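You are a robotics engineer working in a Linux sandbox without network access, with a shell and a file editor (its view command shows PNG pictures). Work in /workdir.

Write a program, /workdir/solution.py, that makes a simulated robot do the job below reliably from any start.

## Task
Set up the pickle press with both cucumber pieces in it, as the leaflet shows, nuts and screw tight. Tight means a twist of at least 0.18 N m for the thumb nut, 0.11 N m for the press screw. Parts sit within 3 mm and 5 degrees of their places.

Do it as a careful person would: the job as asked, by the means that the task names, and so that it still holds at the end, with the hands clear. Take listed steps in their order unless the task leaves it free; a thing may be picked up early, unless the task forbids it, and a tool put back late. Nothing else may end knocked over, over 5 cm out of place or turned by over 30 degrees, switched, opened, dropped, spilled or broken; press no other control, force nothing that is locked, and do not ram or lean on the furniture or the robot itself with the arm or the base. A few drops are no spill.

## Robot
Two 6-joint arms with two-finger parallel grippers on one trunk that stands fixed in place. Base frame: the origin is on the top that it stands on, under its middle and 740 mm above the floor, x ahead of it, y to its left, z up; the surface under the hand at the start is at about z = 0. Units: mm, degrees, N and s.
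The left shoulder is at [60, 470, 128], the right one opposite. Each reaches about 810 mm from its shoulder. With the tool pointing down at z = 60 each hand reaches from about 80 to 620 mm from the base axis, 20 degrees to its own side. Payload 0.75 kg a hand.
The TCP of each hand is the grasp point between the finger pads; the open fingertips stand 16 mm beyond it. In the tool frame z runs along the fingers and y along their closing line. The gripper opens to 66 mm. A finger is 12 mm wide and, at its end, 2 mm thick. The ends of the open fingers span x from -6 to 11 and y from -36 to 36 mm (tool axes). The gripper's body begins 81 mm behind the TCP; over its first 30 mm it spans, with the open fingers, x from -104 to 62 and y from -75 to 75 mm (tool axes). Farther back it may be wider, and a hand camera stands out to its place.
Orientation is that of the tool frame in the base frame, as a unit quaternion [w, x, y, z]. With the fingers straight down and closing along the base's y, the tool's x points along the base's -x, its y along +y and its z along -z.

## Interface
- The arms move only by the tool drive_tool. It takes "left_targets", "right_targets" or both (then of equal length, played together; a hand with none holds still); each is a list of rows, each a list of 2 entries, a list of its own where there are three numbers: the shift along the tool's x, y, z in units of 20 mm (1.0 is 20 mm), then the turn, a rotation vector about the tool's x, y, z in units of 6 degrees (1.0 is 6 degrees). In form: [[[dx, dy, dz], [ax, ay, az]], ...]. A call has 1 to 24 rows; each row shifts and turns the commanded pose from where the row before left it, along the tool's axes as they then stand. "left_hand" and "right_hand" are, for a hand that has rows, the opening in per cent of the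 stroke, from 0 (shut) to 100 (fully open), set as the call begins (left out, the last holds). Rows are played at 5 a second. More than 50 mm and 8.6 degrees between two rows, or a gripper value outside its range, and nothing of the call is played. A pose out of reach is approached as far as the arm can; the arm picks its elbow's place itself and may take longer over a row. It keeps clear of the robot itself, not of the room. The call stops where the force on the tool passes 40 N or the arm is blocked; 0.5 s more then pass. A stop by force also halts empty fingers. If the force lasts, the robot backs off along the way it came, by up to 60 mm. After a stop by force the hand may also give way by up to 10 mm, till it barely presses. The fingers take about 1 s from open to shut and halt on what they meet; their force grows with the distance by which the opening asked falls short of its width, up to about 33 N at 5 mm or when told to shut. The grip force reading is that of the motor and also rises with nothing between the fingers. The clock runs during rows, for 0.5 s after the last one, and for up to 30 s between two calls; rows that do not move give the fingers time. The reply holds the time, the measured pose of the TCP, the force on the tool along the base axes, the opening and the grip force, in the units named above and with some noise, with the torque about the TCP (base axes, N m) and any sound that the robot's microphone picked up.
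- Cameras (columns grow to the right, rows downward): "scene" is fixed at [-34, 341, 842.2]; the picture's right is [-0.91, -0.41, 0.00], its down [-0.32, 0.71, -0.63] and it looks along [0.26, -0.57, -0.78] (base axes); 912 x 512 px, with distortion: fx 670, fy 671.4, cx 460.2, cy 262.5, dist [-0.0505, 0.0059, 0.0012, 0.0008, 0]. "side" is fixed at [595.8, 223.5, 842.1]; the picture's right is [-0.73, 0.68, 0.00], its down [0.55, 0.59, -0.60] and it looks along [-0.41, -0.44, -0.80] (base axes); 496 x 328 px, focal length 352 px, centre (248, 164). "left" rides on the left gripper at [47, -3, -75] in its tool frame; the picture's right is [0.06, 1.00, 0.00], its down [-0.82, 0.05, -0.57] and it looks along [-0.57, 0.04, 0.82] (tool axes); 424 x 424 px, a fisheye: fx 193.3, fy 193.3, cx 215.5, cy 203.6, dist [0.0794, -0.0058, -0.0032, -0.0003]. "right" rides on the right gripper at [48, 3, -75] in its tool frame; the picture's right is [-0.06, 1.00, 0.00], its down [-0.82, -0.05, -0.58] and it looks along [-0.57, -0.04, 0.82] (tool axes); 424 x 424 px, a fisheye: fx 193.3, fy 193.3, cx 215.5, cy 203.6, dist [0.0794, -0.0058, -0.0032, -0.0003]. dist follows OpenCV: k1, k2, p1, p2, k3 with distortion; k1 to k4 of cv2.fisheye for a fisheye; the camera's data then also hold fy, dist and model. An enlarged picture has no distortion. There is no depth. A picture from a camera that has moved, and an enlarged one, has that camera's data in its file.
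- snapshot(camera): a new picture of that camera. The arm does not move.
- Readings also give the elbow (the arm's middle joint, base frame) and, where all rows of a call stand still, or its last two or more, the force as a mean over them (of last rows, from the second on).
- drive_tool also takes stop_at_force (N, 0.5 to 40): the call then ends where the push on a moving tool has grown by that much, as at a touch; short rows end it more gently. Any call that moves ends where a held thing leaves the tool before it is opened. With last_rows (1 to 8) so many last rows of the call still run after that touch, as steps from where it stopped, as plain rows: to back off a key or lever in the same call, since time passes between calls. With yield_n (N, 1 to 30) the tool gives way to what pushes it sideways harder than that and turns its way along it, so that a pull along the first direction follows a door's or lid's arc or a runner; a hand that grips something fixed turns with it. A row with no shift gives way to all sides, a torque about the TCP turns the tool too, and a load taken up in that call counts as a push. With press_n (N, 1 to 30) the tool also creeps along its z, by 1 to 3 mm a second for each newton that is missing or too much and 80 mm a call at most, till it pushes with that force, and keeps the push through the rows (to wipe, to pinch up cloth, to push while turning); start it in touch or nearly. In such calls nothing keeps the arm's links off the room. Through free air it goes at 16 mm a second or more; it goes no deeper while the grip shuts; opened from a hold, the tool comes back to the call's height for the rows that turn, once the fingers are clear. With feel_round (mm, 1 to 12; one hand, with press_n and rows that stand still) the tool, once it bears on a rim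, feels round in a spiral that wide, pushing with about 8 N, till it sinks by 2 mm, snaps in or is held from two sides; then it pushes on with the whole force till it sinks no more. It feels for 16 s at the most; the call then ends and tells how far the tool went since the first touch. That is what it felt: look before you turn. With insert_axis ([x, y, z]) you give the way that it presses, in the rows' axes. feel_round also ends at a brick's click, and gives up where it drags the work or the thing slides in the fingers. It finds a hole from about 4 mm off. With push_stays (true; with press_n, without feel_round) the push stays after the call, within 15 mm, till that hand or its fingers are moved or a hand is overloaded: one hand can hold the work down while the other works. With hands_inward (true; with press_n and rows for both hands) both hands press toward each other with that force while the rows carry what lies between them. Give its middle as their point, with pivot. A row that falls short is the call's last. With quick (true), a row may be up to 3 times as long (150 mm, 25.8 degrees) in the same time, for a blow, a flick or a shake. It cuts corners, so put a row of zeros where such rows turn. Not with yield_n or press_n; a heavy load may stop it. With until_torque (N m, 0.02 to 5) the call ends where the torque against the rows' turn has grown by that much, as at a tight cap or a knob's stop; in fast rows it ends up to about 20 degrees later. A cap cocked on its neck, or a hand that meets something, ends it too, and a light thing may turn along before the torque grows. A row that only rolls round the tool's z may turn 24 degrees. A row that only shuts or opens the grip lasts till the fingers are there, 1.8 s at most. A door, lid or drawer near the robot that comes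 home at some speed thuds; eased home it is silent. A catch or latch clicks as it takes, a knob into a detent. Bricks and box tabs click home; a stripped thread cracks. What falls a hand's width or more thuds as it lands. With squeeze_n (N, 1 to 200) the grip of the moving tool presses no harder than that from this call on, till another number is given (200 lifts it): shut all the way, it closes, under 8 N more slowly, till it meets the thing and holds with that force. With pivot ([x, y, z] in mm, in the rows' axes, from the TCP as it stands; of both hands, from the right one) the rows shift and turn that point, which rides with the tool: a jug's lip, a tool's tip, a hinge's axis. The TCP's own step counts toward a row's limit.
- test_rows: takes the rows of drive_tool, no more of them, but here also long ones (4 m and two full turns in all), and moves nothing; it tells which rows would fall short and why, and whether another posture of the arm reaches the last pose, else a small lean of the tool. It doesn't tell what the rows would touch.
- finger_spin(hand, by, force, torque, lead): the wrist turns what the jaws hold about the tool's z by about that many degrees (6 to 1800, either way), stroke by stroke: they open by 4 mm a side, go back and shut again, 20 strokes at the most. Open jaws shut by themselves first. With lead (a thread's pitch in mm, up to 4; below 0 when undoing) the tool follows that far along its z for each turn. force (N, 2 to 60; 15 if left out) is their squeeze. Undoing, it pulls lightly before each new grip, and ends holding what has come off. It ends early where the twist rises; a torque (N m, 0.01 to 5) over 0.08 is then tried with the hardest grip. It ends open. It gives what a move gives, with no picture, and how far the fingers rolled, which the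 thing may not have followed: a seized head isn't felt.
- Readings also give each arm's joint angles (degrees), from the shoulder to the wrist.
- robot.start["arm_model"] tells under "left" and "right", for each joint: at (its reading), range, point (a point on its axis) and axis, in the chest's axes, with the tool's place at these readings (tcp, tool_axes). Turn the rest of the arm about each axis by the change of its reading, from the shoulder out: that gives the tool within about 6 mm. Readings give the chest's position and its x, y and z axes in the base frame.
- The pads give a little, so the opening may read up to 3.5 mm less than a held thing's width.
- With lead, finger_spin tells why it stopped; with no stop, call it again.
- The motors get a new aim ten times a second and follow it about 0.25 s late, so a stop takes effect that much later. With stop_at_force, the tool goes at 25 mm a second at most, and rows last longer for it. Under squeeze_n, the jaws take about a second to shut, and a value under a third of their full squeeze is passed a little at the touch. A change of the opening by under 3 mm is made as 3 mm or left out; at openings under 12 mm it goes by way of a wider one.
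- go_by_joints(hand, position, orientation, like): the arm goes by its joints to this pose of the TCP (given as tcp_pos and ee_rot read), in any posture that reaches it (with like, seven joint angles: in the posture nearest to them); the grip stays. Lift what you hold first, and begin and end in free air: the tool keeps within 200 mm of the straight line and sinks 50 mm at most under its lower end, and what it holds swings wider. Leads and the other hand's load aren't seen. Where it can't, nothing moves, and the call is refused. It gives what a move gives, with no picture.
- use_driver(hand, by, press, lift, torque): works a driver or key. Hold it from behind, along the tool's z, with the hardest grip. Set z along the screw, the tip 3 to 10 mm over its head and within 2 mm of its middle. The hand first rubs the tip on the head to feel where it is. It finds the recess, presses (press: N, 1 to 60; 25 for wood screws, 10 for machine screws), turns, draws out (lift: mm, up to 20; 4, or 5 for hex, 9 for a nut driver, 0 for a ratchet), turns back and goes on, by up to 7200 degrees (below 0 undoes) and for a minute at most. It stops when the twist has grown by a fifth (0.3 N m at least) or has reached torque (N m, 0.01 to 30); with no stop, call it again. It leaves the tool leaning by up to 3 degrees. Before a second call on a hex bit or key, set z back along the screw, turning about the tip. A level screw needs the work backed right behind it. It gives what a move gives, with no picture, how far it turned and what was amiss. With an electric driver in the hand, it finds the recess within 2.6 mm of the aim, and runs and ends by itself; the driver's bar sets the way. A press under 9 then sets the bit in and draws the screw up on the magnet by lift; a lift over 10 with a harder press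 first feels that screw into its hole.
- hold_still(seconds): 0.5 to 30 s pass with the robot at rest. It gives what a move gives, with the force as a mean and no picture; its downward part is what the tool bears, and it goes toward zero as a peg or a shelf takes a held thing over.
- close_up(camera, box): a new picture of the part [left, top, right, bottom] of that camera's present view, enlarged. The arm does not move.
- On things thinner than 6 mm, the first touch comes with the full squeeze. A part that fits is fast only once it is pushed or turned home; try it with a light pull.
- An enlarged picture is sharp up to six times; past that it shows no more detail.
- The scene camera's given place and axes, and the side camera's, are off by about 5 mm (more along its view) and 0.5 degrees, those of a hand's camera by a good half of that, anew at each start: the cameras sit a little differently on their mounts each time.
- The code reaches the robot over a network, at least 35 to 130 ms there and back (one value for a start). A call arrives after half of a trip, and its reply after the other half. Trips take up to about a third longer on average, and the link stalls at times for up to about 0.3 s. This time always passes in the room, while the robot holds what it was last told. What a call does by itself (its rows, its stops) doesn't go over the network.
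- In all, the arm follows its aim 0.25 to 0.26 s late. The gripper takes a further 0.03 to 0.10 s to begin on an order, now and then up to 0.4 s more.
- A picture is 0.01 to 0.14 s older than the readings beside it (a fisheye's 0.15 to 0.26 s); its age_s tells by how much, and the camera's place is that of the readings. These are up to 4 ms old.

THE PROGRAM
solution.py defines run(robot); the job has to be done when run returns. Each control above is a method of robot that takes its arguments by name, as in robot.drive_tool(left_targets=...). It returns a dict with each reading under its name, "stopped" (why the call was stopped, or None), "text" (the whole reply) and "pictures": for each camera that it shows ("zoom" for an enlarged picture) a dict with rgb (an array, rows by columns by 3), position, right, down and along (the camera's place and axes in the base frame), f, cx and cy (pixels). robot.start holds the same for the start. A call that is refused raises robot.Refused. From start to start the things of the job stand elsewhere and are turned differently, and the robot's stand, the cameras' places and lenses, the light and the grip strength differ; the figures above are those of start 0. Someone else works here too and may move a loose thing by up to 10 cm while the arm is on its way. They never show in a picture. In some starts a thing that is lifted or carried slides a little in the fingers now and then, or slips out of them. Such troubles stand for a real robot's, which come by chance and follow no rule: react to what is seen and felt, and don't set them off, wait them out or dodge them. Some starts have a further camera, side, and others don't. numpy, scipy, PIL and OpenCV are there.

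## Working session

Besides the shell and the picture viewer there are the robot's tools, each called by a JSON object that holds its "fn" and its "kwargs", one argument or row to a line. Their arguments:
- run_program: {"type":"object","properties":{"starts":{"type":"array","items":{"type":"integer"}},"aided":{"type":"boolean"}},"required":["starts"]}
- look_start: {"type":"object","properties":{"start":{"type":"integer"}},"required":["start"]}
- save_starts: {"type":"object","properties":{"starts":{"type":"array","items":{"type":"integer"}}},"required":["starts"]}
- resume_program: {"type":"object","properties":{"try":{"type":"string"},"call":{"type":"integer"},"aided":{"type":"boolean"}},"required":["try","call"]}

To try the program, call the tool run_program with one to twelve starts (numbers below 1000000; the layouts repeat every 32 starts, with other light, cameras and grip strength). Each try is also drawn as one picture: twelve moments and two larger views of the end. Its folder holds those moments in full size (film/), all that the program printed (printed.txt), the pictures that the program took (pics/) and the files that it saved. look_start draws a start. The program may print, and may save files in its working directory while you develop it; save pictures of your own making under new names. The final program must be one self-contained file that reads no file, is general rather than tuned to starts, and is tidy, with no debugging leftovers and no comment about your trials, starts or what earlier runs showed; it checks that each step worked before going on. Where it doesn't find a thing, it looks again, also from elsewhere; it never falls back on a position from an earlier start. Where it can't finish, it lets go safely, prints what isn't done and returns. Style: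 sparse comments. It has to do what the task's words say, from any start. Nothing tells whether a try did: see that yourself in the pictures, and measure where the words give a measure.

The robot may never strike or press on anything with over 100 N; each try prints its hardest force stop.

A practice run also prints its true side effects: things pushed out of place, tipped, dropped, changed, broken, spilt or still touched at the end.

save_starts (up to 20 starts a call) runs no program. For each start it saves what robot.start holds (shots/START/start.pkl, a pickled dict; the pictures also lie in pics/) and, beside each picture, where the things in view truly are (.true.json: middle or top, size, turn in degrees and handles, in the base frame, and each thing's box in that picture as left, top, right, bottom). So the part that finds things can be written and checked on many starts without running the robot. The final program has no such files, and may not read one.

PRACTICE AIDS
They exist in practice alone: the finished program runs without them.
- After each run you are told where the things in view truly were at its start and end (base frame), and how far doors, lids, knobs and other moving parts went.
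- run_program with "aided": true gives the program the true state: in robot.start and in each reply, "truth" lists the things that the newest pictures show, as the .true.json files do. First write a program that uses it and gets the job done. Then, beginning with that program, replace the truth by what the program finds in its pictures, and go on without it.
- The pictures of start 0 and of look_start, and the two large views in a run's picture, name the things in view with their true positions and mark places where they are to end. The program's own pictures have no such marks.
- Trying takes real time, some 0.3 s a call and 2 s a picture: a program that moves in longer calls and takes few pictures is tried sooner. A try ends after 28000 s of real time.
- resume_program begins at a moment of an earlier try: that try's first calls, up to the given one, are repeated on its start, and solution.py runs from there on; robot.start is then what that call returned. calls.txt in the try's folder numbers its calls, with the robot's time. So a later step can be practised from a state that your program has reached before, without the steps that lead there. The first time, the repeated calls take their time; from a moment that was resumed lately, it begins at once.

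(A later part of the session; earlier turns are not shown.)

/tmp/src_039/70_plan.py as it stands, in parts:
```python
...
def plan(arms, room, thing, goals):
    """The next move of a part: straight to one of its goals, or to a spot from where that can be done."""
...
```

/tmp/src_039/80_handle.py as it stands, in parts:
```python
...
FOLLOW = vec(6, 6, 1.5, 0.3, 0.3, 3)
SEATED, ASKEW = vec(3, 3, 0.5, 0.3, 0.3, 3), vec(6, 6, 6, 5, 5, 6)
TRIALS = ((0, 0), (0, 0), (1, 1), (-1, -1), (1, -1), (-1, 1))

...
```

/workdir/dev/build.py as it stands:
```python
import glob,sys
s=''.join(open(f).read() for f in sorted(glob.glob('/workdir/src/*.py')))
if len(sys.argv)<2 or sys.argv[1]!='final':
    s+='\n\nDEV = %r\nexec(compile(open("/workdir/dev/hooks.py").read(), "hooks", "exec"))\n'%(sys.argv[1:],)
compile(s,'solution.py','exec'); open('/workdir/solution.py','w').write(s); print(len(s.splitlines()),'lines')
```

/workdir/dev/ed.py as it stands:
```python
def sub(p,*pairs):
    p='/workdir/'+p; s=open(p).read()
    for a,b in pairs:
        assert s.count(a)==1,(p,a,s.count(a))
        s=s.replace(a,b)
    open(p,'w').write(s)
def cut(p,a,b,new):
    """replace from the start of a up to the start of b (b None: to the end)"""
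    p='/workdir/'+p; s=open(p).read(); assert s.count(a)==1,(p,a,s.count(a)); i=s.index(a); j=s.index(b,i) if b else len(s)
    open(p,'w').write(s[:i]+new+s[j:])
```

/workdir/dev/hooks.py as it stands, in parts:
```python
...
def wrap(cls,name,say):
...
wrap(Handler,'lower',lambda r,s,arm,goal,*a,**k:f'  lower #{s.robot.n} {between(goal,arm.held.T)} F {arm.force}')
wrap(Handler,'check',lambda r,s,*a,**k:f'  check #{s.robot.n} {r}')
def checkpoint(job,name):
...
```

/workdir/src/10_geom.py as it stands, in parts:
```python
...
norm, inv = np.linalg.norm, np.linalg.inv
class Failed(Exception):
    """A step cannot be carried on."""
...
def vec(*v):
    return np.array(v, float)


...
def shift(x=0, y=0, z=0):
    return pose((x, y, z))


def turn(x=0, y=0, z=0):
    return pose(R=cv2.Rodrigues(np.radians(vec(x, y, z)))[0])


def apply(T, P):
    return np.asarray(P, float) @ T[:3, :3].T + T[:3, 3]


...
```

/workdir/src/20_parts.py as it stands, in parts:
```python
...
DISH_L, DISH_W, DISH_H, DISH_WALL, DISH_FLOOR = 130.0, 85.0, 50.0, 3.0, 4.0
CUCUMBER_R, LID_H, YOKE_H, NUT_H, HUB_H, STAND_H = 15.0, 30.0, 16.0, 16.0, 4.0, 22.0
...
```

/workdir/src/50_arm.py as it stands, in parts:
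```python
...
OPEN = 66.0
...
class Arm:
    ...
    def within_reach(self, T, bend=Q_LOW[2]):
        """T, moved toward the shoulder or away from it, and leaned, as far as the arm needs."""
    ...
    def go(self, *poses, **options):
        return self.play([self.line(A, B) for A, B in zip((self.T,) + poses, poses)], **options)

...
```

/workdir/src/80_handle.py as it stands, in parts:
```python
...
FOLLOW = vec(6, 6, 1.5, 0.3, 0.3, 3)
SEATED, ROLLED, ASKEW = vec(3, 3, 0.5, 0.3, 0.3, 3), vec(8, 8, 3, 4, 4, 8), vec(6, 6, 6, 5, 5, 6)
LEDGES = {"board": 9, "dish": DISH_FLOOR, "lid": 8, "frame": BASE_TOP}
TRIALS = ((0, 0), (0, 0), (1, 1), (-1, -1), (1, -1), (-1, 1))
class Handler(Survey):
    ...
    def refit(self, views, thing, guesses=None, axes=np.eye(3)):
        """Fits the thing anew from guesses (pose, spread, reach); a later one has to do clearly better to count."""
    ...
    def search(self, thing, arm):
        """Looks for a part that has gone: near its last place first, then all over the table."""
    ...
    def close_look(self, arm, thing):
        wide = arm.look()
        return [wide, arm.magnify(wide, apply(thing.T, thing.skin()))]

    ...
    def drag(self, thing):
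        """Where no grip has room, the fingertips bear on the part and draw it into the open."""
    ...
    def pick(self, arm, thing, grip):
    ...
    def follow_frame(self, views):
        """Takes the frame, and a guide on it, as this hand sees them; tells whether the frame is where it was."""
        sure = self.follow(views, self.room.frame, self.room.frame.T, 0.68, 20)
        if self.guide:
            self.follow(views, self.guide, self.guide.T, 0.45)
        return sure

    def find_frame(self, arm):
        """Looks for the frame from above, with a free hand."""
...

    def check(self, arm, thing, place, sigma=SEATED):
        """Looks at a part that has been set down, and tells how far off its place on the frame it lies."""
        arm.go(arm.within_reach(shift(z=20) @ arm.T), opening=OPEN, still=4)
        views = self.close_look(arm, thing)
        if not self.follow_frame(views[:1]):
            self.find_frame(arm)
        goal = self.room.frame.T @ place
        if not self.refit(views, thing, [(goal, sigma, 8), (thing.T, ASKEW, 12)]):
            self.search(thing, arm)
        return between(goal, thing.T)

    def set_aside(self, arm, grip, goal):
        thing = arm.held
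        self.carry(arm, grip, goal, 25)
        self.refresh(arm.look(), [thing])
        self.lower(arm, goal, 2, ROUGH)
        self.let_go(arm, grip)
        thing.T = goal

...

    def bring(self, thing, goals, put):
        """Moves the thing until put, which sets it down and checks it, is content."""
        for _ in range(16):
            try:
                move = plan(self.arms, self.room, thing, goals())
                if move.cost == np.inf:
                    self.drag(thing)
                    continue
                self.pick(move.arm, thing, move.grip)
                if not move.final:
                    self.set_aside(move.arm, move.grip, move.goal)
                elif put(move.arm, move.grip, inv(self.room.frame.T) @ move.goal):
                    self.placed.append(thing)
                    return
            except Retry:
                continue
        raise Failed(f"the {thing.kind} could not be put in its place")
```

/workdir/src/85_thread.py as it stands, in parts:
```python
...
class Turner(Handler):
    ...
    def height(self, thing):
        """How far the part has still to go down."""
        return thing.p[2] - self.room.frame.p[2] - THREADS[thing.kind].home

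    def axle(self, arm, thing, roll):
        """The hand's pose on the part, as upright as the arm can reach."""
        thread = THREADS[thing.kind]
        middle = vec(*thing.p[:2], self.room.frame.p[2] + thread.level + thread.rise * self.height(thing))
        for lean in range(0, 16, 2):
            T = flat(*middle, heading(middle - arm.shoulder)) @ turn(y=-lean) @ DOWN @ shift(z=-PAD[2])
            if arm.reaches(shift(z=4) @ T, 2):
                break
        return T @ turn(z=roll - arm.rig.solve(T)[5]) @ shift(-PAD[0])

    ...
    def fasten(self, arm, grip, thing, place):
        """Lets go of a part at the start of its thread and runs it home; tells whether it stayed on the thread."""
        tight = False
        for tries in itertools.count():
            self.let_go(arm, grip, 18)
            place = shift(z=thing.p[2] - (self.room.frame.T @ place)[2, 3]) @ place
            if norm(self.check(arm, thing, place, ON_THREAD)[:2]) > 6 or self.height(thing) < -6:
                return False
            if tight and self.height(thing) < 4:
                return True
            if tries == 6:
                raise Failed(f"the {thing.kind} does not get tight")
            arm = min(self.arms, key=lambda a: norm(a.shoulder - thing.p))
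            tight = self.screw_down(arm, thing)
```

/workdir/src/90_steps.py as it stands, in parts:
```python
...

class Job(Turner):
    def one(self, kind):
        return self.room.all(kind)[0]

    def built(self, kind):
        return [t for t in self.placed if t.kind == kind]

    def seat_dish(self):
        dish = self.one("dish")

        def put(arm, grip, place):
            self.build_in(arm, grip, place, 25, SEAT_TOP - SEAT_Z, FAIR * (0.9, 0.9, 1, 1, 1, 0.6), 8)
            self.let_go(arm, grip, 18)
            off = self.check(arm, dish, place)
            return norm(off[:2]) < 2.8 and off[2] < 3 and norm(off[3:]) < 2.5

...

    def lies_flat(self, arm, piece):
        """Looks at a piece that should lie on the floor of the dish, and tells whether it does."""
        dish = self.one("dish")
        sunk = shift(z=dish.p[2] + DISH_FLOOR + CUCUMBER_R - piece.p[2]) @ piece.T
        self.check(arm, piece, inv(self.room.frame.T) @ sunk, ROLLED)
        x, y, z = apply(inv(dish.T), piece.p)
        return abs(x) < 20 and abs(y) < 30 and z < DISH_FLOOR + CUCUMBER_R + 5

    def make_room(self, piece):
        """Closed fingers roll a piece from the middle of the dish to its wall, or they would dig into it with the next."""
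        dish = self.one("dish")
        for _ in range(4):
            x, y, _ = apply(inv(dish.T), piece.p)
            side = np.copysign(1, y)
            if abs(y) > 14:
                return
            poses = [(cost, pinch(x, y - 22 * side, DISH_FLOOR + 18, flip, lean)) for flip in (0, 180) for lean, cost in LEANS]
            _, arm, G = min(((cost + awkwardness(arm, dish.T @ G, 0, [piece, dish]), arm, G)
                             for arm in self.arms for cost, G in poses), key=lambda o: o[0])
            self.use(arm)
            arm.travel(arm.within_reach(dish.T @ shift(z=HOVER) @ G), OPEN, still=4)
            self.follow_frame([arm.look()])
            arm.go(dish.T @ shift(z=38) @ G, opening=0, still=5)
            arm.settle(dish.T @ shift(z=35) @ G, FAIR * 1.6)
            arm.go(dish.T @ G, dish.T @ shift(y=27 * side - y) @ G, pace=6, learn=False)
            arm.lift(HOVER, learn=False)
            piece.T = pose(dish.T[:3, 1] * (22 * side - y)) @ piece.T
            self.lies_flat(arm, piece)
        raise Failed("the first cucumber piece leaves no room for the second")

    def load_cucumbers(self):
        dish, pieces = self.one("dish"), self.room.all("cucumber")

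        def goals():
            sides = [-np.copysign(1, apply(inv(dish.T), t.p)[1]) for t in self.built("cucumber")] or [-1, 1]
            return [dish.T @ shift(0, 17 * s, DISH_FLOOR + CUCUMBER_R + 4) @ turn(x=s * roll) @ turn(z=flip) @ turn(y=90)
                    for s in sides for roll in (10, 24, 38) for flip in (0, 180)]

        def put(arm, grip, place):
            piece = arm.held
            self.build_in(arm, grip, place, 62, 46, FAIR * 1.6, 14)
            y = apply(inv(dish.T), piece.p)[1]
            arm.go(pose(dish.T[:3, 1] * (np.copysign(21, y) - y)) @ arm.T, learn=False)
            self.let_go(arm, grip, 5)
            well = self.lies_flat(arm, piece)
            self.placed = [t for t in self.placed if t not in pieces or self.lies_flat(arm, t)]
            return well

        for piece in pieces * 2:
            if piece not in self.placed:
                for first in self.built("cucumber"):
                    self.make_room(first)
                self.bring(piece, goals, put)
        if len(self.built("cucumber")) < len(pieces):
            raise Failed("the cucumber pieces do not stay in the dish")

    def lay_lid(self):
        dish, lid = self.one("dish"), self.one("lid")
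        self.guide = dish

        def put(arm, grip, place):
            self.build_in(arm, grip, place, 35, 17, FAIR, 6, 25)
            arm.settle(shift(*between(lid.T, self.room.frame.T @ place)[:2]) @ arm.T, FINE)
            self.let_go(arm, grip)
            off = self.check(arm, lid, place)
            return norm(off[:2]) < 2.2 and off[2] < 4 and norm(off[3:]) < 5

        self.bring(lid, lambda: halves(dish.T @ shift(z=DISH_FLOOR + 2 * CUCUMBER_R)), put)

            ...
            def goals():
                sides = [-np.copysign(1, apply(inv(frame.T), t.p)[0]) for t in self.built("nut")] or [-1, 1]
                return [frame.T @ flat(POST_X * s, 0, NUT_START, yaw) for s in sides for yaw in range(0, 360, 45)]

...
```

```bash
cd /workdir; PYTHONPATH=dev python3 - <<'E'
from ed import *
sub('src/80_handle.py',
('''SEATED, ROLLED, ASKEW = vec(3, 3, 0.5, 0.3, 0.3, 3), vec(8, 8, 3, 4, 4, 8), vec(6, 6, 6, 5, 5, 6)
''','''SEATED, ASKEW = vec(3, 3, 0.5, 0.3, 0.3, 3), vec(6, 6, 6, 5, 5, 6)
'''),
('''    def check(self, arm, thing, place, sigma=SEATED):
        """Looks at a part that has been set down, and tells how far off its place on the frame it lies."""
        arm.go(arm.within_reach(shift(z=20) @ arm.T), opening=OPEN, still=4)
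        views = self.close_look(arm, thing)
        if not self.follow_frame(views[:1]):
            self.find_frame(arm)
        goal = self.room.frame.T @ place
''','''    def look_back(self, arm, thing):
        """Views of a part that has been set down; the frame is measured along with it."""
        arm.go(arm.within_reach(shift(z=20) @ arm.T), opening=OPEN, still=4)
        views = self.close_look(arm, thing)
        if not self.follow_frame(views[:1]):
            self.find_frame(arm)
        return views

    def check(self, arm, thing, place, sigma=SEATED):
        """Tells how far off its place on the frame a part has come to lie."""
        views = self.look_back(arm, thing)
        goal = self.room.frame.T @ place
'''))
cut('src/80_handle.py','    def bring(self','raise Failed(f"the {thing.kind} could not be put in its place")','''    def advance(self, thing, goals, put):
        """One move of a part; tells whether put, which sets it down on a goal and checks it, is content."""
        move = plan(self.arms, self.room, thing, goals)
        if move.cost == np.inf:
            return self.drag(thing)
        self.pick(move.arm, thing, move.grip)
        if move.final:
            return put(move.arm, move.grip, inv(self.room.frame.T) @ move.goal)
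        return self.set_aside(move.arm, move.grip, move.goal)

    def bring(self, thing, goals, put, arrived=lambda thing: False):
        for _ in range(16):
            with contextlib.suppress(Retry):
                if arrived(thing) or self.advance(thing, goals(), put):
                    self.placed.append(thing)
                    return
        ''')
E
cat dev/ed.py; tail -25 src/80_handle.py; head -30 src/10_geom.py
```

```text
def sub(p,*pairs):
    p='/workdir/'+p; s=open(p).read()
    for a,b in pairs:
        assert s.count(a)==1,(p,a,s.count(a))
        s=s.replace(a,b)
    open(p,'w').write(s)
def cut(p,a,b,new):
    """replace from the start of a up to the start of b (b None: to the end)"""
    p='/workdir/'+p; s=open(p).read(); assert s.count(a)==1,(p,a,s.count(a)); i=s.index(a); j=s.index(b,i) if b else len(s)
    open(p,'w').write(s[:i]+new+s[j:])
            cost += awkwardness(arm, spot @ arm.grasp, grip.opening, [thing])
            spots += [(cost, spot)] * int(cost < np.inf)
            if len(spots) > 30:
                break
        if not spots:
            raise Failed(f"there is no room to put the {thing.kind} down")
        self.set_aside(arm, grip, min(spots, key=lambda s: s[0])[1])

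    def advance(self, thing, goals, put):
        """One move of a part; tells whether put, which sets it down on a goal and checks it, is content."""
        move = plan(self.arms, self.room, thing, goals)
        if move.cost == np.inf:
            return self.drag(thing)
        self.pick(move.arm, thing, move.grip)
        if move.final:
            return put(move.arm, move.grip, inv(self.room.frame.T) @ move.goal)
        return self.set_aside(move.arm, move.grip, move.goal)

    def bring(self, thing, goals, put, arrived=lambda thing: False):
        for _ in range(16):
            with contextlib.suppress(Retry):
                if arrived(thing) or self.advance(thing, goals(), put):
                    self.placed.append(thing)
                    return
        raise Failed(f"the {thing.kind} could not be put in its place")
"""Assembles the pickle press: dish, cucumbers, lid, yoke, thumb nuts, press screw.

Poses are 4 x 4 matrices in the base frame; lengths are in mm, angles in degrees.
"""
import itertools
from collections import namedtuple
from functools import lru_cache

import cv2
import numpy as np
from scipy.spatial.transform import Rotation

norm, inv = np.linalg.norm, np.linalg.inv


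class Failed(Exception):
    """A step cannot be carried on."""


class Retry(Exception):
    """The part is not where it was thought to be; its step begins again."""


# ---------------------------------------------------------------- geometry

def vec(*v):
    return np.array(v, float)


def unit(v):
```

```bash
cd /workdir; PYTHONPATH=dev python3 - <<'E'
from ed import *
sub('src/10_geom.py',('import itertools\n','import contextlib\nimport itertools\n'))
sub('src/80_handle.py',
('''            return self.drag(thing)
        self.pick(move.arm, thing, move.grip)
        if move.final:
            return put(move.arm, move.grip, inv(self.room.frame.T) @ move.goal)
        return self.set_aside(move.arm, move.grip, move.goal)
''','''            self.drag(thing)
            return False
        self.pick(move.arm, thing, move.grip)
        if not move.final:
            self.set_aside(move.arm, move.grip, move.goal)
        return move.final and put(move.arm, move.grip, inv(self.room.frame.T) @ move.goal)
'''))
cut('src/90_steps.py','    def lies_flat','    def make_room','''    def in_dish(self, piece):
        x, y, z = apply(inv(self.one("dish").T), piece.p)
        return abs(x) < 20 and abs(y) < 30 and z < BED_Z + 5

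    def side(self, piece):
        return np.copysign(1, apply(inv(self.one("dish").T), piece.p)[1])

    def lies_flat(self, arm, piece):
        """Tells whether a piece lies on the dish's floor; that is tried first, or its image in the wall may mislead."""
        side, views = self.side(piece), self.look_back(arm, piece)
        before, dish = piece.T, self.one("dish").T
        beds = [(dish @ shift(0, y * side, BED_Z) @ turn(y=90), BEDDED, 8) for y in (22, 12, 2)]
        if not (self.refit(views, piece, beds) and piece.support > 0.62):
            sunk = shift(z=dish[2, 3] + BED_Z - before[2, 3]) @ before
            if not self.refit(views, piece, [(sunk, ROLLED, 8), (before, ASKEW, 12)]):
                self.search(piece, arm)
        return self.in_dish(piece)

''')
sub('src/90_steps.py',
('''class Job(Turner):
''','''BED_Z = DISH_FLOOR + CUCUMBER_R
BEDDED, ROLLED = vec(8, 8, 0.1, 0.1, 0.1, 4), vec(8, 8, 3, 4, 4, 8)


class Job(Turner):
'''),
('''            x, y, _ = apply(inv(dish.T), piece.p)
            side = np.copysign(1, y)
            if abs(y) > 14:''','''            (x, y, _), side = apply(inv(dish.T), piece.p), self.side(piece)
            if abs(y) > 14:'''),
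('''            sides = [-np.copysign(1, apply(inv(dish.T), t.p)[1]) for t in self.built("cucumber")] or [-1, 1]
            return [dish.T @ shift(0, 17 * s, DISH_FLOOR + CUCUMBER_R + 4) @''','''            sides = [-self.side(t) for t in self.built("cucumber")] or [-1, 1]
            return [dish.T @ shift(0, 17 * s, BED_Z + 4) @'''),
('self.bring(piece, goals, put)','self.bring(piece, goals, put, self.in_dish)'),
('shift(z=DISH_FLOOR + 2 * CUCUMBER_R)','shift(z=BED_Z + CUCUMBER_R)'))
E
grep -n "ROLLED" src/*.py; cat src/50_arm.py
```

```text
src/90_steps.py:6:BEDDED, ROLLED = vec(8, 8, 0.1, 0.1, 0.1, 4), vec(8, 8, 3, 4, 4, 8)
src/90_steps.py:41:            if not self.refit(views, piece, [(sunk, ROLLED, 8), (before, ASKEW, 12)]):


# ---------------------------------------------------------------- the room

class Room:
    """What is known to stand round the robot."""

    def __init__(self):
        self.parts, self.hands, self.frame, self.home = [], [], None, None
        self.fixtures = [Thing("trunk", pose(), solids=[(104, 104, 52, 0, 70, 0, 0), (64, 64, 32, 0, 900, 0, 0)])] + [
            Thing("mount", shift(60, y, 0), solids=[(216, 212, 85, 0, 93, 0, 0), (140, 140, 70, 0, 160, 0, 0),
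                                                    (110, 90, 5, 0, 80, -110, 0)]) for y in (-470, 470)]

    def all(self, kind):
        return [t for t in self.parts if t.kind == kind]

    def without(self, *things):
        return [t for t in self.parts if t not in things]

    def edge(self):
        """The room is known to be free only a little beyond the parts and the right arm's mount."""
        return min([t.p[1] for t in self.parts] + [-470]) - 92

    def gaps(self, balls, skip=()):
        """For each obstacle, how far each set of balls keeps from it; the last is the leaflet's possible place."""
        P, r = balls[..., :3], balls[..., 3]
        x, y, z = np.moveaxis(P, -1, 0)
        gaps = [t.distance(P) for t in self.without(*skip) + self.hands + self.fixtures]
        gaps.append(y - self.edge())
        fx, fy = self.frame.p[:2] if self.frame else (np.inf, 0)
        gaps.append(np.maximum.reduce([(fx + 88 - x) * 0.89 + z * 0.45, np.abs(y - fy) - 300, z - 270]))
        return np.minimum((np.array(gaps) - r).min(-1), 1e3)


# ---------------------------------------------------------------- moving an arm

STILL = [[0, 0, 0], [0, 0, 0]]
OPEN = 66.0
# By how much a joint's aim has to lead it, going backward and forward; its growth with reach; how far it may vary.
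LAG = np.array([(-0.17, -2.22, -0.6, 0, -0.2, 0), (0.14, -0.2, 0.15, 0, -0.2, 0)])
LAG_REACH = np.array([(0, -2.1, 0, 0, 0, 0), (0, -1.1, 0, 0, 0, 0)])
LAG_RANGE = vec(0.25, 0.7, 0.8, 0.3, 0.6, 0.2)
WRIST = np.arange(6) > 2  # these joints stick and slip by coarse steps
ROUGH, FAIR, FINE = vec(2, 2, 3, 2, 2, 2), vec(0.8, 0.8, 1.5, 1, 1, 1), vec(0.4, 0.4, 1.5, 1, 1, 2)


class Arm:
    """One arm. Its joints lag behind their aim by friction and sag, which are learned as it goes."""

    def __init__(self, robot, name, room):
        self.robot, self.name, self.room = robot, name, room
        self.side = 1 if name == "left" else -1
        self.shoulder = vec(60, 470 * self.side, 128)
        self.held = self.grip = self.grasp = self.gain = None
        self.read(robot.start)
        self.rig = Rig(self.shoulder, inv(chain(self.shoulder, self.q)[0]) @ camera_pose(robot.start["pictures"][name]))
        self.aim, self.aim_known = self.q.copy(), False
        self.lag, self.way, self.failures = LAG.copy(), np.zeros(6), []

    def read(self, reply):
        self.reply, self.width = reply, float(reply[self.name + "_gripper_width"])
        self.force, self.twist = vec(*reply[self.name + "_force"]), reply[self.name + "_ft_torque"][2]
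        q = np.delete(reply[self.name + "_joint angles"], 2) * vec(-self.side, 1, 1, -self.side, 1, -self.side)
        tcp = pose(reply[self.name + "_tcp_pos"], Rotation.from_quat(np.roll(reply[self.name + "_ee_rot"], -1)).as_matrix())
        J = twists(self.shoulder, q)
        self.q = q + np.linalg.solve(J.T @ J + np.eye(6), J.T @ between(chain(self.shoulder, q)[0], tcp))
        if self.held:
            self.held.T = self.T @ inv(self.grasp)

    @property
    def T(self):
        return self.rig.tool(self.q)

    def reaches(self, T, margin=0.0):
        q = self.rig.solve(T)
        return bool(np.all((q > Q_LOW + margin) & (q < Q_HIGH - margin))) and self.elbow_room(q) > 0

    def elbow_room(self, q):
        """How far the top of the upper arm, which swings back for near poses, keeps from the room's edge."""
        return self.shoulder[1] + UPPER * np.sin(np.radians(q[1])) * np.sin(np.radians(q[0])) - 32 - self.room.edge()

    def balls(self, q, load):
        """The hand with its load and the forearm, as balls."""
        T, _, points = chain(self.shoulder, q + self.rig.offsets(q))
        centres = np.vstack([apply(T, load[:, :3]), np.linspace(points[3], points[2], 5)[1:]])
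        return np.column_stack([centres, np.r_[load[:, 3], 28, 28, 28, 35]])

    def load(self, width):
        if not self.held:
            return hand_balls(width)
        skin = apply(inv(self.grasp), self.held.skin())
        return np.vstack([hand_balls(width), np.column_stack([skin, np.zeros(len(skin))])])

    def drive(self, rows, opening=None, **options):
        """Tells whether all the rows were played."""
        if opening is not None:
            options[self.name + "_hand"] = float(np.clip(100 * opening / OPEN, 0, 100))
        for first in range(0, len(rows), 24):
            self.read(self.robot.drive_tool(**{self.name + "_targets": rows[first:first + 24]}, **options))
            if self.reply["stopped"] or "out of reach" in self.reply["text"]:
                self.forget_aim()
                return False
        return True

    def lags(self, q):
        return self.lag + LAG_REACH * self.rig.levers(q)[0]

    def forget_aim(self):
        self.aim, self.aim_known, self.way = self.q + self.lags(self.q).mean(0), False, np.zeros(6)

    def regain_aim(self):
        """In free air: gives the arm an absolute aim again."""
        if not self.aim_known:
            aim = self.q + self.lags(self.q).mean(0)
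            T = chain(self.shoulder, aim)[0]
            try:
                reply = self.robot.go_by_joints(
                    hand=self.name, position=T[:3, 3].tolist(), like=list(self.reply[self.name + "_joint angles"]),
                    orientation=np.roll(Rotation.from_matrix(T[:3, :3]).as_quat(), 1).tolist())
            except self.robot.Refused:
                return
            self.aim, self.aim_known = aim, True
            self.read(reply)

    def rows_along(self, aims, pace):
        """Rows that take the aim through these joint angles, at no more than pace mm a row."""
        dense = [self.aim]
        for q in aims:
            dense += list(np.linspace(dense[-1], q, 2 + int(np.abs(q - dense[-1]).max() / 3))[1:])
        poses = [chain(self.shoulder, q)[0] for q in dense]
        steps = np.array([between(A, B) for A, B in zip(poses, poses[1:])])
        cost = np.max([norm(steps[:, :3], axis=1) / pace, norm(steps[:, 3:], axis=1) / 7.5,
                       np.abs(np.diff(dense, axis=0)).max(1) / 9], axis=0)
        total = np.r_[0, np.cumsum(cost + 1e-9)]
        rows, A = [], poses[0]
        for s in np.linspace(0, total[-1], 2 + int(total[-1]))[1:]:
            B = chain(self.shoulder, np.array([np.interp(s, total, column) for column in np.transpose(dense)]))[0]
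            step, A = inv(A) @ B, B
            rows.append([(step[:3, 3] / 20).tolist(), (rotvec(step) / 6).tolist()])
        self.aim = dense[-1]
        return rows

    def leading_rows(self, legs, pace):
        """Rows that take the joints through the legs' angles; also which joints they use, and where these end."""
        at, used, rows = self.q.copy(), WRIST.copy(), []
        for leg in legs:
            aims = []
            for q in leg:
                moves = np.abs(q - at) > 0.02
                self.way[moves], at[moves] = np.sign(q - at)[moves], q[moves]
                used |= moves
                aims.append(np.where(used, at + np.choose(self.way > 0, self.lags(at)), self.aim))
            rows += self.rows_along(aims, pace) + [STILL]
        return rows, used, at

    def resting_rows(self, press=0.0, pull=(0, 0, 0)):
        """Rows that aim at the middle of the friction, or beside it by pull; the shoulder bears down by press."""
        self.way = np.zeros(6)
        lead = self.lags(self.q).mean(0)[:3] + (0, press, 0) + inv(twists(self.shoulder, self.q)[:3, :3]) @ pull
        return self.rows_along([np.r_[self.q[:3] + lead, self.aim[3:]]], 40)

    def rolling_rows(self, by, pace=23.5):
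        count = 1 + int(abs(by) / pace)
        self.aim = self.aim + vec(0, 0, 0, 0, 0, by)
        return [[[0, 0, 0], [0, 0, by / count / 6]]] * count

    def play(self, legs, pace=40, still=2, learn=True, **options):
        rows, used, at = self.leading_rows(legs, pace)
        if not self.drive(rows + [STILL] * (still - 1), **options):
            return False
        if learn and self.aim_known:
            share = np.where(WRIST, 0.25, 0.8 * used * np.array([self.way < 0, self.way > 0]))
            self.lag = np.clip(self.lag + share * (at - self.q), LAG - LAG_RANGE, LAG + LAG_RANGE)
        return True

    def line(self, A, B):
        steps = 1 + int(max(norm(between(A, B)[:3]) / 8, norm(between(A, B)[3:]) / 4))
        return [self.rig.solve(self.within_reach(blend(A, B, s))) for s in np.linspace(0, 1, steps + 1)[1:]]

    def within_reach(self, T, bend=Q_LOW[2]):
        """T, moved toward the shoulder or away from it, and leaned, as far as the arm needs."""
        inward = np.r_[unit((self.shoulder - T[:3, 3] + HAND * T[:3, 2])[:2]), 0]
        for _ in range(200):
            q = self.rig.solve(T)
            if q[2] <= bend or self.elbow_room(q) <= 0:
                T = shift(*inward * (1.5 if q[2] <= bend else -3)) @ T
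            elif q[4] > Q_HIGH[4]:
                T = nudge(T, np.r_[0, 0, 0, -0.5 * chain(self.shoulder, q)[1][4]])
            else:
                break
        return T

    def leaning(self, T):
        """T, leaned about the TCP as far as the arm needs to reach it with ease."""
        axis = np.cross(unit((T[:3, 3] - self.shoulder) * (1, 1, 0)), (0, 0, 1))
        poses = [nudge(T, np.r_[0, 0, 0, axis * lean]) for lean in sorted(range(-30, 31, 3), key=abs)]
        return next((P for P in poses if self.reaches(P, 8)), self.within_reach(T))

    def go(self, *poses, **options):
        return self.play([self.line(A, B) for A, B in zip((self.T,) + poses, poses)], **options)

    def miss(self, T, tip):
        """The twist that is lacking to T, and the twist that each joint gives, both at a point of the tool."""
        J, lever = twists(self.shoulder, self.q), self.T[:3, :3] @ tip
        J[:3] += np.radians(np.cross(J[3:].T, lever)).T
        return between(self.T @ pose(tip), T @ pose(tip)), J

    def settle(self, T, tolerance, rounds=6, tip=vec(0, 0, 16)):
        """Small moves, each by those joints that promise the least error, until the tool is at T."""
        for left in range(rounds, -1, -1):
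            error, J = self.miss(T, tip)
            error, J, options = error / tolerance, J / tolerance[:, None], []
            if np.abs(error).max() < 1 or not left:
                return bool(np.abs(error).max() < 1)
            for use in itertools.product((0, 1), repeat=6):
                K = J * use
                dq = np.linalg.solve(K.T @ K + 1e-3 * np.eye(6), K.T @ error)
                jitter = np.where(WRIST, 0.15, 0.04 + 0.08 * np.ptp(LAG, axis=0) * (dq * self.way < 0))
                options.append((norm(error - K @ dq) ** 2 + norm(K * jitter) ** 2, dq))
            if not self.play([[self.q + min(options[1:], key=lambda o: o[0])[1]]]):
                return False

    def dip(self, T, tip):
        """The leg of a short move of a point of the tool to its place in T, with the wrist held still."""
        error, J = self.miss(T, tip)
        step = np.r_[np.linalg.solve(J[:3, :3], error[:3]), 0, 0, 0]
        return [self.q + step * share for share in (0.5, 1)]

    def sink(self, T, tip=vec(0, 0, 16), near=2.5):
        """Goes down to T, pushing harder while it stays short; tells whether it got there."""
        for more in (0, 3, 7):
            if -self.miss(T, tip)[0][2] < near or not self.play([self.dip(shift(z=-more) @ T, tip)], pace=5, learn=False):
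                break
        return -self.miss(T, tip)[0][2] < near

    def rolled(self, T):
        """T, turned about its z to where the last joint stands now."""
        return T @ turn(z=self.q[5] - self.rig.solve(T)[5])

    def route(self, T, width):
        """The lowest way up, over and down to T that keeps clear of everything, or else the clearest."""
        here, load, best = self.T, self.load(width), None
        for z, lean in itertools.product(np.arange(min(max(here[2, 3], T[2, 3]), 260), 345, 20), (False, True)):
            raised = [shift(z=max(0, z - P[2, 3])) @ P for P in (here, T)]
            A, B = (self.leaning(P) if lean else self.within_reach(P, Q_LOW[2] + 10) for P in raised)
            if lean and np.allclose([A, B], raised):
                continue
            a, b = self.rig.solve(A), self.rig.solve(B)
            over = list(np.linspace(a, b, 2 + int(np.abs(b - a).max() / 3)))[1:]
            legs = [self.line(here, A)] * int(norm(between(here, A)) > 3) + [over]
            legs += [self.line(B, T)] * int(norm(between(B, T)) > 0.01)
            lack = self.tightness([self.q] + [q for leg in legs for q in leg], load)
            if best is None or lack < best[0] - 1:
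                best = lack, legs
            if lack < 1:
                break
        return best[1]

    def tightness(self, path, load):
        """How much clearance a path lacks; right at its ends it may be as near to things as the ends are."""
        balls = np.array([self.balls(q, load) for q in path])
        gaps = np.vstack([self.room.gaps(balls, [self.held]), (balls[..., 2] - balls[..., 3]).min(1)])
        xy = np.array([self.rig.tool(q)[:2, 3] for q in path])
        need = np.minimum(*(gaps[:, [end]] - 3 + norm(xy - xy[end], axis=1) / 2 for end in (0, -1)))
        limits = 10 * np.max(path[1:] - Q_HIGH), -5 - min(map(self.elbow_room, path))
        return np.maximum(0, np.r_[(np.minimum(need, 24) - gaps).max(1), limits]).sum()

    def travel(self, T, opening=None, still=2):
        """Goes to T through free air, more slowly after a stop; it ends early where it loses its load."""
        width = self.width
        for pace in (32 if self.held else 45, 20, 12):
            self.regain_aim()
            if self.play(self.route(T, max(self.width, opening or 0)), pace, still, opening=opening):
                return
            if self.held and self.width < width / 2:
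                return
            self.lift(30, pace=15, learn=False)
        raise Failed(f"the {self.name} arm is held up on its way")

    def lift(self, height, **options):
        return self.go(shift(z=height) @ self.T, **options)

    def fingers(self, opening, **options):
        self.drive([STILL] * 2, opening, **options)

    def look(self):
        view = View(self.robot.snapshot(camera=self.name)["pictures"][self.name], self.rig, self.q, self.width)
        self.gain = view.gain
        return view

    def magnify(self, view, points):
        """An enlarged picture of that part of the view which holds the points."""
        uv = np.clip(view.project(points), 0, view.size - 1)
        half = np.clip(np.ptp(uv, axis=0).max() / 2 + 8, 36, 150)
        middle = np.clip((uv.min(0) + uv.max(0)) / 2, half, view.size - 1 - half)
        reply = self.robot.close_up(camera=self.name, box=[int(v) for v in np.r_[middle - half, middle + half]])
        return View(reply["pictures"]["zoom"], self.rig, self.q, self.width, self.gain)

    def vantage(self, point, distance, yaw=0.0, sway=0.0, slant=0.0, offset=35.0):
        """A clear pose with the point in the open part of the picture; the tool leans if it has to."""
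        outward, load = heading(point - self.shoulder), self.load(OPEN)
        for lean, extra, more in itertools.product(sorted(range(-35, 50, 7), key=abs), (0, 40, 80), (0, 30, -30)):
            R = turn(z=outward) @ turn(y=-slant - lean) @ turn(x=sway) @ turn(z=yaw + more) @ DOWN
            T = pose(point) @ R @ shift(-offset, 0, -distance - extra)
            if self.reaches(T, 8) and self.room.gaps(self.balls(self.rig.solve(T), load), [self.held]).min() > 15:
                return T
        return None
```

```bash
cd /workdir; grep -n "" runs/049_start126/log.txt | sed -n 1,70p | cut -c1-190
```

```text
1:[  97.5] right [-0.49 -0.08  0.32  0.7   1.69 -1.81 -0.11  0.45  2.39 -0.61 -0.7   0.12  0.14 -0.05]
2:[  97.5] left [-1.53  0.63 -0.67  3.5   1.21  1.29 -0.25  0.49  1.65  0.44 -1.57 -0.48  0.34  0.04]
3:[  97.5] frame [ 389.9  -120.48    0.19] h89.6 t0.1 s0.93/3510 0.0
4:[  97.5] cucumber [117.27 168.54  14.79] h165.7 t89.9 s0.82/563 0.92
5:[  97.5] cucumber [151.78  27.66  14.72] h48.6 t89.3 s0.88/603 0.91
6:[  97.5] board [270.49  96.16  -0.6 ] h89.7 t0.1 s0.98/400 0.84
7:[  97.5] screw [ 377.98 -391.5    19.79] h105.7 t89.1 s0.77/177 0.84
8:[  97.5] yoke [ 162.25 -109.24   -0.53] h17.8 t0.1 s0.84/1660 0.89
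9:[  97.5] lid [ 510.29 -352.65   -0.29] h78.8 t0.3 s0.83/1076 0.89
10:[  97.5] stand [ 293.45 -298.38   -0.11] h-0.2 t0.0 s0.97/580 0.85
11:[  97.5] nut [ 266.16 -391.34   -0.23] h-5.7 t0.0 s0.96/154 0.91
12:[  97.5] nut [ 257.23 -496.31   -0.16] h-3.2 t0.0 s0.87/137 0.93
13:[  97.5] dish [419.13 136.71  -0.1 ] h95.6 t0.1 s0.72/679 0.59
14:[  97.5] cartridge [331.98 300.98  -0.03] h-2.2 t0.0 s0.89/87 0.53
15:[ 124.6] == checkpoint survey call 48
16:[ 124.6] PLAN dish [419.13 136.71  -0.1 ] left final=True cost 9.1 lean 28 G [ 5.63 41.   43.12] goal [ 389.87 -120.46   22.19] tilt 0>0
17:[ 131.1]   refit #51 False dish [419.13 136.71  -0.1 ] h95.6 t0.1 s0.72/679
18:[ 131.1]   spot #51 True dish [434.35 214.5   -0.  ] h96.1 t0.0 s0.72/679
19:[ 131.1] !! pick Retry  1440
20:[ 131.1] PLAN dish [434.35 214.5   -0.  ] left final=True cost 9.3 lean 28 G [ 5.63 41.   43.12] goal [ 389.87 -120.46   22.19] tilt 0>0
21:[ 135.9]   refit #54 True dish [435.25 213.27   0.17] h96.0 t0.1 s0.93/157
22:[ 140.5]   picked #57 w 2.5 off [-2.42  0.12 -1.05 -0.09 -0.3   0.22]
23:[ 145.9] STOPPED drive_tool stopped in row 6 (left hand): the held thing left the tool; the commanded pose is now the measured one
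24:[ 145.9]   refit #61 False dish [428.41 216.36 161.92] h96.3 t1.0 s0.93/157
25:[ 153.9]   spot #65 True dish [394.91 212.01   0.11] h94.8 t0.0 s0.93/157
26:[ 153.9] !! inspect Retry  1495
27:[ 153.9] PLAN dish [394.91 212.01   0.11] left final=True cost 10.0 lean 28 G [ -5.63 -41.    43.12] goal [ 389.87 -120.46   22.19] tilt 0>0
28:[ 161.8]   refit #68 True dish [396.07 211.04   0.33] h95.0 t0.1 s1.00/169
29:[ 166.7]   picked #71 w 2.5 off [ 0.83 -0.07  1.22  0.22 -0.21  0.32]
30:[ 180.7]   refit #76 True dish [ 391.54 -116.53   43.99] h-89.3 t0.7 s0.91/103
31:[ 180.7]   inspect #76 w 2.5 off [ 2.06  0.42  0.44  0.12  0.1  -0.55] dish [ 391.54 -116.53   43.99] h-89.3 t0.7 s0.91/103
32:[ 180.7]   refit #76 True frame [ 389.26 -120.47    0.93] h89.4 t0.1 s0.90/35
33:[ 190.3]   settle [ 0.13 -2.69  1.57] -> [ 0.75 -0.03  3.93 -0.    0.08 -0.24] 6 False
34:[ 195.8]   sink False [-1.16  1.29 -5.08] F [-5.8 12.2  6.4]
35:[ 195.8]   lower #86 [ 1.16 -1.29  5.08 -0.13 -0.11  0.15] F [-5.8 12.2  6.4]
36:[ 200.6]   refit #91 True frame [ 389.54 -120.92    0.66] h89.4 t0.3 s0.76/105
37:[ 200.6]   refit #91 True dish [ 389.28 -120.16   23.08] h-90.3 t0.3 s0.98/179
38:[ 200.6]   check #91 [-0.18  0.82  0.42 -0.33 -0.01  0.27]
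39:[ 202.1] == checkpoint seat_dish call 92
40:[ 202.1] PLAN cucumber [117.27 168.54  14.79] right final=True cost 10.2 lean 15 G [-8.69  2.33 -0.  ] goal [ 406.19 -120.18   46.14] tilt 90>90
41:[ 221.4]   refit #97 True cucumber [116.68 167.22  15.75] h165.4 t91.1 s0.94/192
42:[ 225.8]   settle [2.06 1.28 1.02] -> [ 0.73 -1.08  0.83 -0.24 -0.17 -0.05] 1 True
43:[ 227.1]   picked #101 w 28.1 off [ 0.13  0.04 -0.76 -0.25  0.21 -0.18]
44:[ 236.0]   refit #106 True cucumber [ 406.74 -122.35  101.56] h90.6 t88.1 s0.97/154
45:[ 236.0]   inspect #106 w 28.1 off [ 0.29  0.    1.32 -0.25 -2.69 -0.27] cucumber [ 406.74 -122.35  101.56] h90.6 t88.1 s0.97/154
46:[ 236.0]   refit #106 True frame [ 389.3  -120.38    0.65] h89.6 t0.2 s1.00/50
47:[ 241.5]   settle [-0.4  -2.11 -2.37] -> [ 0.38 -0.33  0.51  0.4  -0.27  0.26] 3 True
48:[ 243.1]   sink True [ 0.48 -0.07  0.1 ] F [-3.9 -4.9 -1.3]
49:[ 246.0]   sink True [1.63 1.38 0.46] F [1.4 1.2 4.4]
50:[ 246.0]   lower #112 [-1.63 -1.38 -1.46 -0.16  0.19 -0.17] F [1.4 1.2 4.4]
51:[ 251.9]   refit #118 True frame [ 389.4  -120.31    0.93] h89.6 t0.2 s0.79/55
52:[ 251.9]   refit #118 True cucumber [ 410.9  -120.24   39.59] h88.8 t90.2 s0.81/163
53:[ 251.9]   check #118 [ 1.81  0.12 -2.73  0.04  3.74 -0.85]
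54:[ 251.9] PLAN cucumber [151.78  27.66  14.72] right final=True cost 1.9 lean 1 G [-9.  0. -0.] goal [ 372.13 -119.43   46.31] tilt 89>90
55:[ 259.7]   refit #121 True cucumber [151.68  27.57  15.88] h48.7 t91.4 s0.98/199
56:[ 264.4]   picked #124 w 27.8 off [-0.79  0.02 -1.48 -0.1  -0.37 -0.26]
57:[ 271.4]   refit #128 True cucumber [ 371.58 -121.75  104.32] h88.8 t88.1 s0.77/121
58:[ 271.4]   inspect #128 w 27.8 off [-0.37  0.18  0.14 -0.1  -3.1  -0.75] cucumber [ 371.58 -121.75  104.32] h88.8 t88.1 s0.77/121
59:[ 271.4]   refit #128 True frame [ 390.01 -120.73    0.22] h89.6 t0.2 s0.99/66
60:[ 277.5]   settle [-1.85 -0.12  0.63] -> [-0.05 -0.58  0.15  0.15  0.06 -0.28] 3 True
61:[ 279.1]   sink True [-0.67 -0.5   0.15] F [-6.3 -6.  -1.2]
62:[ 286.0]   sink True [-0.87 -2.23 -2.66] F [-4.  -2.9  7.6]
63:[ 286.0]   lower #137 [ 0.87  2.23  1.66 -0.21  0.48  0.34] F [-4.  -2.9  7.6]
64:[ 292.0]   refit #143 True frame [ 389.86 -120.82    0.31] h89.5 t0.2 s0.94/100
65:[ 292.0]   refit #143 True cucumber [ 363.98 -118.38   39.76] h89.7 t90.1 s0.95/190
66:[ 292.0]   check #143 [-4.13 -0.07 -1.99  0.37 -4.26 -0.46]
67:[ 294.2]   refit #146 True frame [ 389.7  -120.47   -0.06] h89.6 t0.1 s0.89/126
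68:[ 294.2]   refit #146 True cucumber [ 412.73 -118.11   42.3 ] h90.4 t95.4 s0.93/159
69:[ 294.2]   check #146 [ 1.5   2.23  0.93 -5.14  0.04  1.54]
70:[ 295.6] == checkpoint load_cucumbers call 147
```

```bash
cd /workdir; PYTHONPATH=dev python3 - <<'E'
from ed import *
sub('src/85_thread.py',
('or self.height(thing) < -6:','or self.height(thing) < -14:'),
('thread.rise * self.height(thing))','thread.rise * max(self.height(thing), -2))'))
sub('dev/hooks.py',
("wrap(Handler,'check'","wrap(Job,'lies_flat',lambda r,s,arm,t:f'  lies_flat #{s.robot.n} {r} {apply(inv(s.one(\"dish\").T),t.p)}')\nwrap(Handler,'check'"))
E
grep -n "checkpoint" runs/049_start129/log.txt; python3 dev/build.py load_cucumbers 049_start129 seat_dish; sed -n 1,200p src/60_survey.py
```

```text
15:[ 115.1] == checkpoint survey call 47
28:[ 150.8] == checkpoint seat_dish call 71
1958 lines


# ---------------------------------------------------------------- getting to know the table

WANTED = (("cucumber", 2), ("board", 1), ("screw", 1), ("yoke", 1), ("lid", 1), ("stand", 1), ("nut", 2), ("dish", 1),
          ("cartridge", 1))
BYSTANDERS = ("board", "stand", "cartridge")
SLACK = vec(0.15, 0.15, 0.15, 0.06, 0.06, 0.06)
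# Places to look at (x, y toward the arm's own side, the hand's turn) so that the whole table is seen.
LOOKOUTS = ((370, 430, 50), (310, 300, -30), (180, 290, 0), (150, 140, -30), (330, 130, 20))
MORE_LOOKOUTS = ((260, 420, -40), (470, 330, 0), (480, 170, -40), (430, 40, 30), (270, 30, -40), (260, 190, 60), (90, 220, 40))


class Survey:
    """Finds the parts, and with them how each arm and camera truly lies."""

    def __init__(self, robot):
        self.robot, self.room = robot, Room()
        self.arms = [Arm(robot, name, self.room) for name in ("right", "left")]
        self.views = []

    @staticmethod
    def look_round(arm, lookouts):
        views = []
        for x, y, yaw in lookouts:
            T = arm.vantage(vec(x, y * arm.side, 0), 270, -yaw * arm.side)
            if T is not None:
                arm.travel(T, OPEN, still=4)
                views.append(arm.look())
        return views

    @staticmethod
    def park(arm):
        T = shift(300, 390 * arm.side, 290) @ DOWN
        if norm(between(arm.T, T)[:3]) > 40:
            arm.travel(arm.rolled(T) if arm.held else T, None if arm.held else OPEN)

    @staticmethod
    def locate_camera(arm, views):
        """Takes the camera's place on the hand from where the open fingers show."""
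        rig, shifts = arm.rig, []
        for view in views:
            fingers = Fingers(view)
            fit([view], [fingers], (10, 6, 3, 1.5, 1))
            shifts += [(inv(view.tool) @ fingers.T)[:3, 3]] * (fingers.support > 0.75)
        if not shifts:
            raise Failed(f"the {arm.name} hand's camera does not show the fingers")
        rig.x[8:11] -= np.median(shifts, 0)
        rig.mean[8:11], rig.sigma[8:11] = rig.x[8:11], 0.2
        for view in views:
            view.place()
            view.mask = view.hand_mask(view.tool, view.width)

    def sight_frame(self, view):
        area = around(self.room.frame.p, 220) if self.room.frame else TABLE
        for score, x, y, yaw in candidates("frame", [view], (), area, 0, 2):
            frame = Thing("frame", flat(x, y, 0, yaw), vec(30, 30, 20, 5, 5, 20))
            fit([view], [frame], (20, 12, 6, 3, 2))
            if score > 0.5 and frame.support > 0.8 and frame.seen > 110:
                return frame
        return None

    def add_frame_view(self, view):
        """Lays the view onto the frame, then lets the arm's figures take up the difference."""
        seen, room = self.sight_frame(view), self.room
        if seen is None:
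            return False
        if room.frame is None:
            room.frame = Thing("frame", flat(*seen.p[:2], 0, heading(seen.T[:3, 0])))
            room.parts.append(room.frame)
        view.lay_onto(room.frame, nearest(halves(seen.T), room.frame.T))
        self.views.append(view)
        fit(self.views, [room.frame], (3, 2), slack=SLACK, calibrate=True)
        return True

    def calibrate(self, arm):
        spare = self.look_round(arm, LOOKOUTS)
        self.locate_camera(arm, spare)
        if not (self.room.frame or any(map(self.add_frame_view, spare))):
            raise Failed("the press frame was not found")
        good = 0
        for yaw, sway, distance in ((0, 0, 250), (65, 16, 230), (-65, -16, 230), (-20, 20, 210), (20, -20, 270),
                                    (90, 0, 260), (-90, 0, 260), (0, 0, 300)):
            T = arm.vantage(self.room.frame.p, distance, yaw, sway)
            if T is not None and good < 5 and T[2, 3] > 170:
                arm.travel(T, still=4)
                good += self.add_frame_view(arm.look())
        if good < 3:
            raise Failed(f"the {arm.name} hand's camera did not get a clear view of the frame")
        self.park(arm)
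        return [v for v in spare if v not in self.views]

    def identify(self):
        """Adds the things that the views show; returns the kinds that the job needs and still lacks."""
        room = self.room
        for kind, count in WANTED:
            for _ in range(count - len(room.all(kind))):
                room.parts += find(kind, self.views, room.parts, count=3)[:1]
        return [kind for kind, count in WANTED if len(room.all(kind)) < count and kind not in BYSTANDERS]

    def survey(self):
        for arm in self.arms:
            self.park(arm)
        spare = [view for arm in self.arms for view in self.calibrate(arm)]
        for view in spare:
            view.place()
        self.views += spare
        room, lacking = self.room, self.identify()
        for arm in self.arms:
            if lacking:
                self.views += self.look_round(arm, MORE_LOOKOUTS)
                self.park(arm)
                lacking = self.identify()
        if lacking:
            raise Failed(f"the {lacking[0]} was not found")
        marks = [t for t in room.parts if t.kind in ("frame", "dish", "lid", "yoke", "stand", "cucumber") and t.support > 0.5]
        fit(self.views, marks, (6, 3, 2, 1.5), room.parts, SLACK, calibrate=True)
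        for thing in room.without(*marks):
            fit(best_views(self.views, thing, 4), [thing], (6, 3, 2), room.parts)
        self.views, room.home = [], room.frame.p.copy()
```

{"fn": "resume_program", "kwargs": {
  "try": "049_start129",
  "call": 71
}}

```text
start 129: the program ran to its end; ended at 250 s after 56 calls; force stops 0; side effects: none; picture: runs/050_start129/film.png
truly, at the start (base frame, mm): enamel dish middle [323.0, 177.0, 25.0], turned -119.0 degrees; cucumber piece middle [42.0, 169.0, 18.0], turned -164.0 degrees; cucumber piece middle [152.0, 192.0, 22.0], turned -39.0 degrees; drop lid middle [340.0, -340.0, 15.0], turned -84.0 degrees; yoke bar middle [126.0, 14.0, 8.0], turned 65.0 degrees; thumb nut middle [158.0, -370.0, 8.0], turned -143.0 degrees; thumb nut middle [13.0, -309.0, 8.0], turned -44.0 degrees; press screw middle [79.0, -168.0, 21.0], turned -45.0 degrees; press frame middle [295.0, -70.0, 62.0], turned -90.0 degrees; leaflet middle [517.0, -62.0, 133.0], turned -91.0 degrees; new cartridge middle [235.0, 350.0, 38.0], turned 90.0 degrees; bamboo board middle [133.0, 215.0, 5.0], turned -53.0 degrees; screw stand middle [200.0, -248.0, 11.0], turned -90.0 degrees; lock knob middle [255.0, 520.0, 159.0], turned -117.0 degrees; filter housing middle [256.0, 521.0, 87.0], turned 107.0 degrees; stained cartridge middle [255.0, 520.0, 70.0], turned 90.0 degrees
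truly, at the end (base frame, mm): enamel dish middle [294.0, -70.0, 47.0], turned -90.0 degrees; cucumber piece middle [270.0, -70.0, 41.0], turned -90.0 degrees; cucumber piece middle [317.0, -69.0, 41.0], turned -89.0 degrees; drop lid middle [340.0, -340.0, 15.0], turned -84.0 degrees; yoke bar middle [126.0, 14.0, 8.0], turned 65.0 degrees; thumb nut middle [158.0, -370.0, 8.0], turned -143.0 degrees; thumb nut middle [13.0, -309.0, 8.0], turned -44.0 degrees; press screw middle [79.0, -168.0, 21.0], turned -45.0 degrees; lock knob middle [255.0, 520.0, 159.0], turned -117.0 degrees; filter housing middle [256.0, 521.0, 87.0], turned 107.0 degrees; stained cartridge middle [255.0, 520.0, 70.0], turned 90.0 degrees; new cartridge middle [235.0, 350.0, 38.0], turned 90.0 degrees; screw stand middle [200.0, -248.0, 11.0], turned -90.0 degrees; leaflet middle [514.0, 550.0, 133.0], turned -90.0 degrees; bamboo board middle [133.0, 215.0, 5.0], turned -52.0 degrees; press frame middle [295.0, -70.0, 62.0], turned -90.0 degrees
```

```bash
cd /workdir; grep -E "lies_flat|refit" runs/050_start129/log.txt | cut -c1-170; python3 dev/build.py
```

```text
[ 159.4]   refit #74 True cucumber [149.63 191.29  21.54] h141.0 t87.6 s0.99/202
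[ 171.0]   refit #81 True cucumber [308.46 -74.4  107.04] h86.8 t93.6 s1.00/160
[ 171.0]   refit #81 True frame [290.57 -73.61   1.33] h89.3 t0.3 s1.00/50
[ 184.5]   refit #91 True frame [290.25 -73.83   1.11] h89.3 t0.4 s0.78/72
[ 184.5]   refit #91 True cucumber [311.16 -71.57  41.41] h90.1 t90.1 s0.90/180
[ 184.5]   lies_flat #91 True [  2.25 -20.55  18.96]
[ 197.5]   refit #95 True cucumber [ 41.56 169.13  17.63] h14.9 t86.4 s0.86/173
[ 220.5]   refit #108 True cucumber [274.75 -73.08 108.21] h89.1 t91.0 s0.73/118
[ 220.5]   refit #108 True frame [290.55 -72.27   1.1 ] h89.1 t0.6 s0.83/48
[ 237.5]   refit #120 True frame [290.55 -72.06   1.08] h89.2 t0.6 s0.61/67
[ 241.2]   refit #122 True frame [290.13 -73.55   1.14] h89.5 t0.5 s0.87/210
[ 241.2]   refit #122 True cucumber [264.63 -72.8   41.26] h89.4 t90.2 s0.66/129
[ 241.2]   lies_flat #122 True [-0.08 25.83 19.01]
[ 245.7]   refit #125 True frame [290.14 -74.07   1.04] h89.5 t0.3 s0.87/212
[ 245.7]   refit #125 True cucumber [313.07 -72.31  41.31] h90.2 t90.2 s0.63/128
[ 245.7]   lies_flat #125 True [  1.66 -22.46  19.  ]
1958 lines
```

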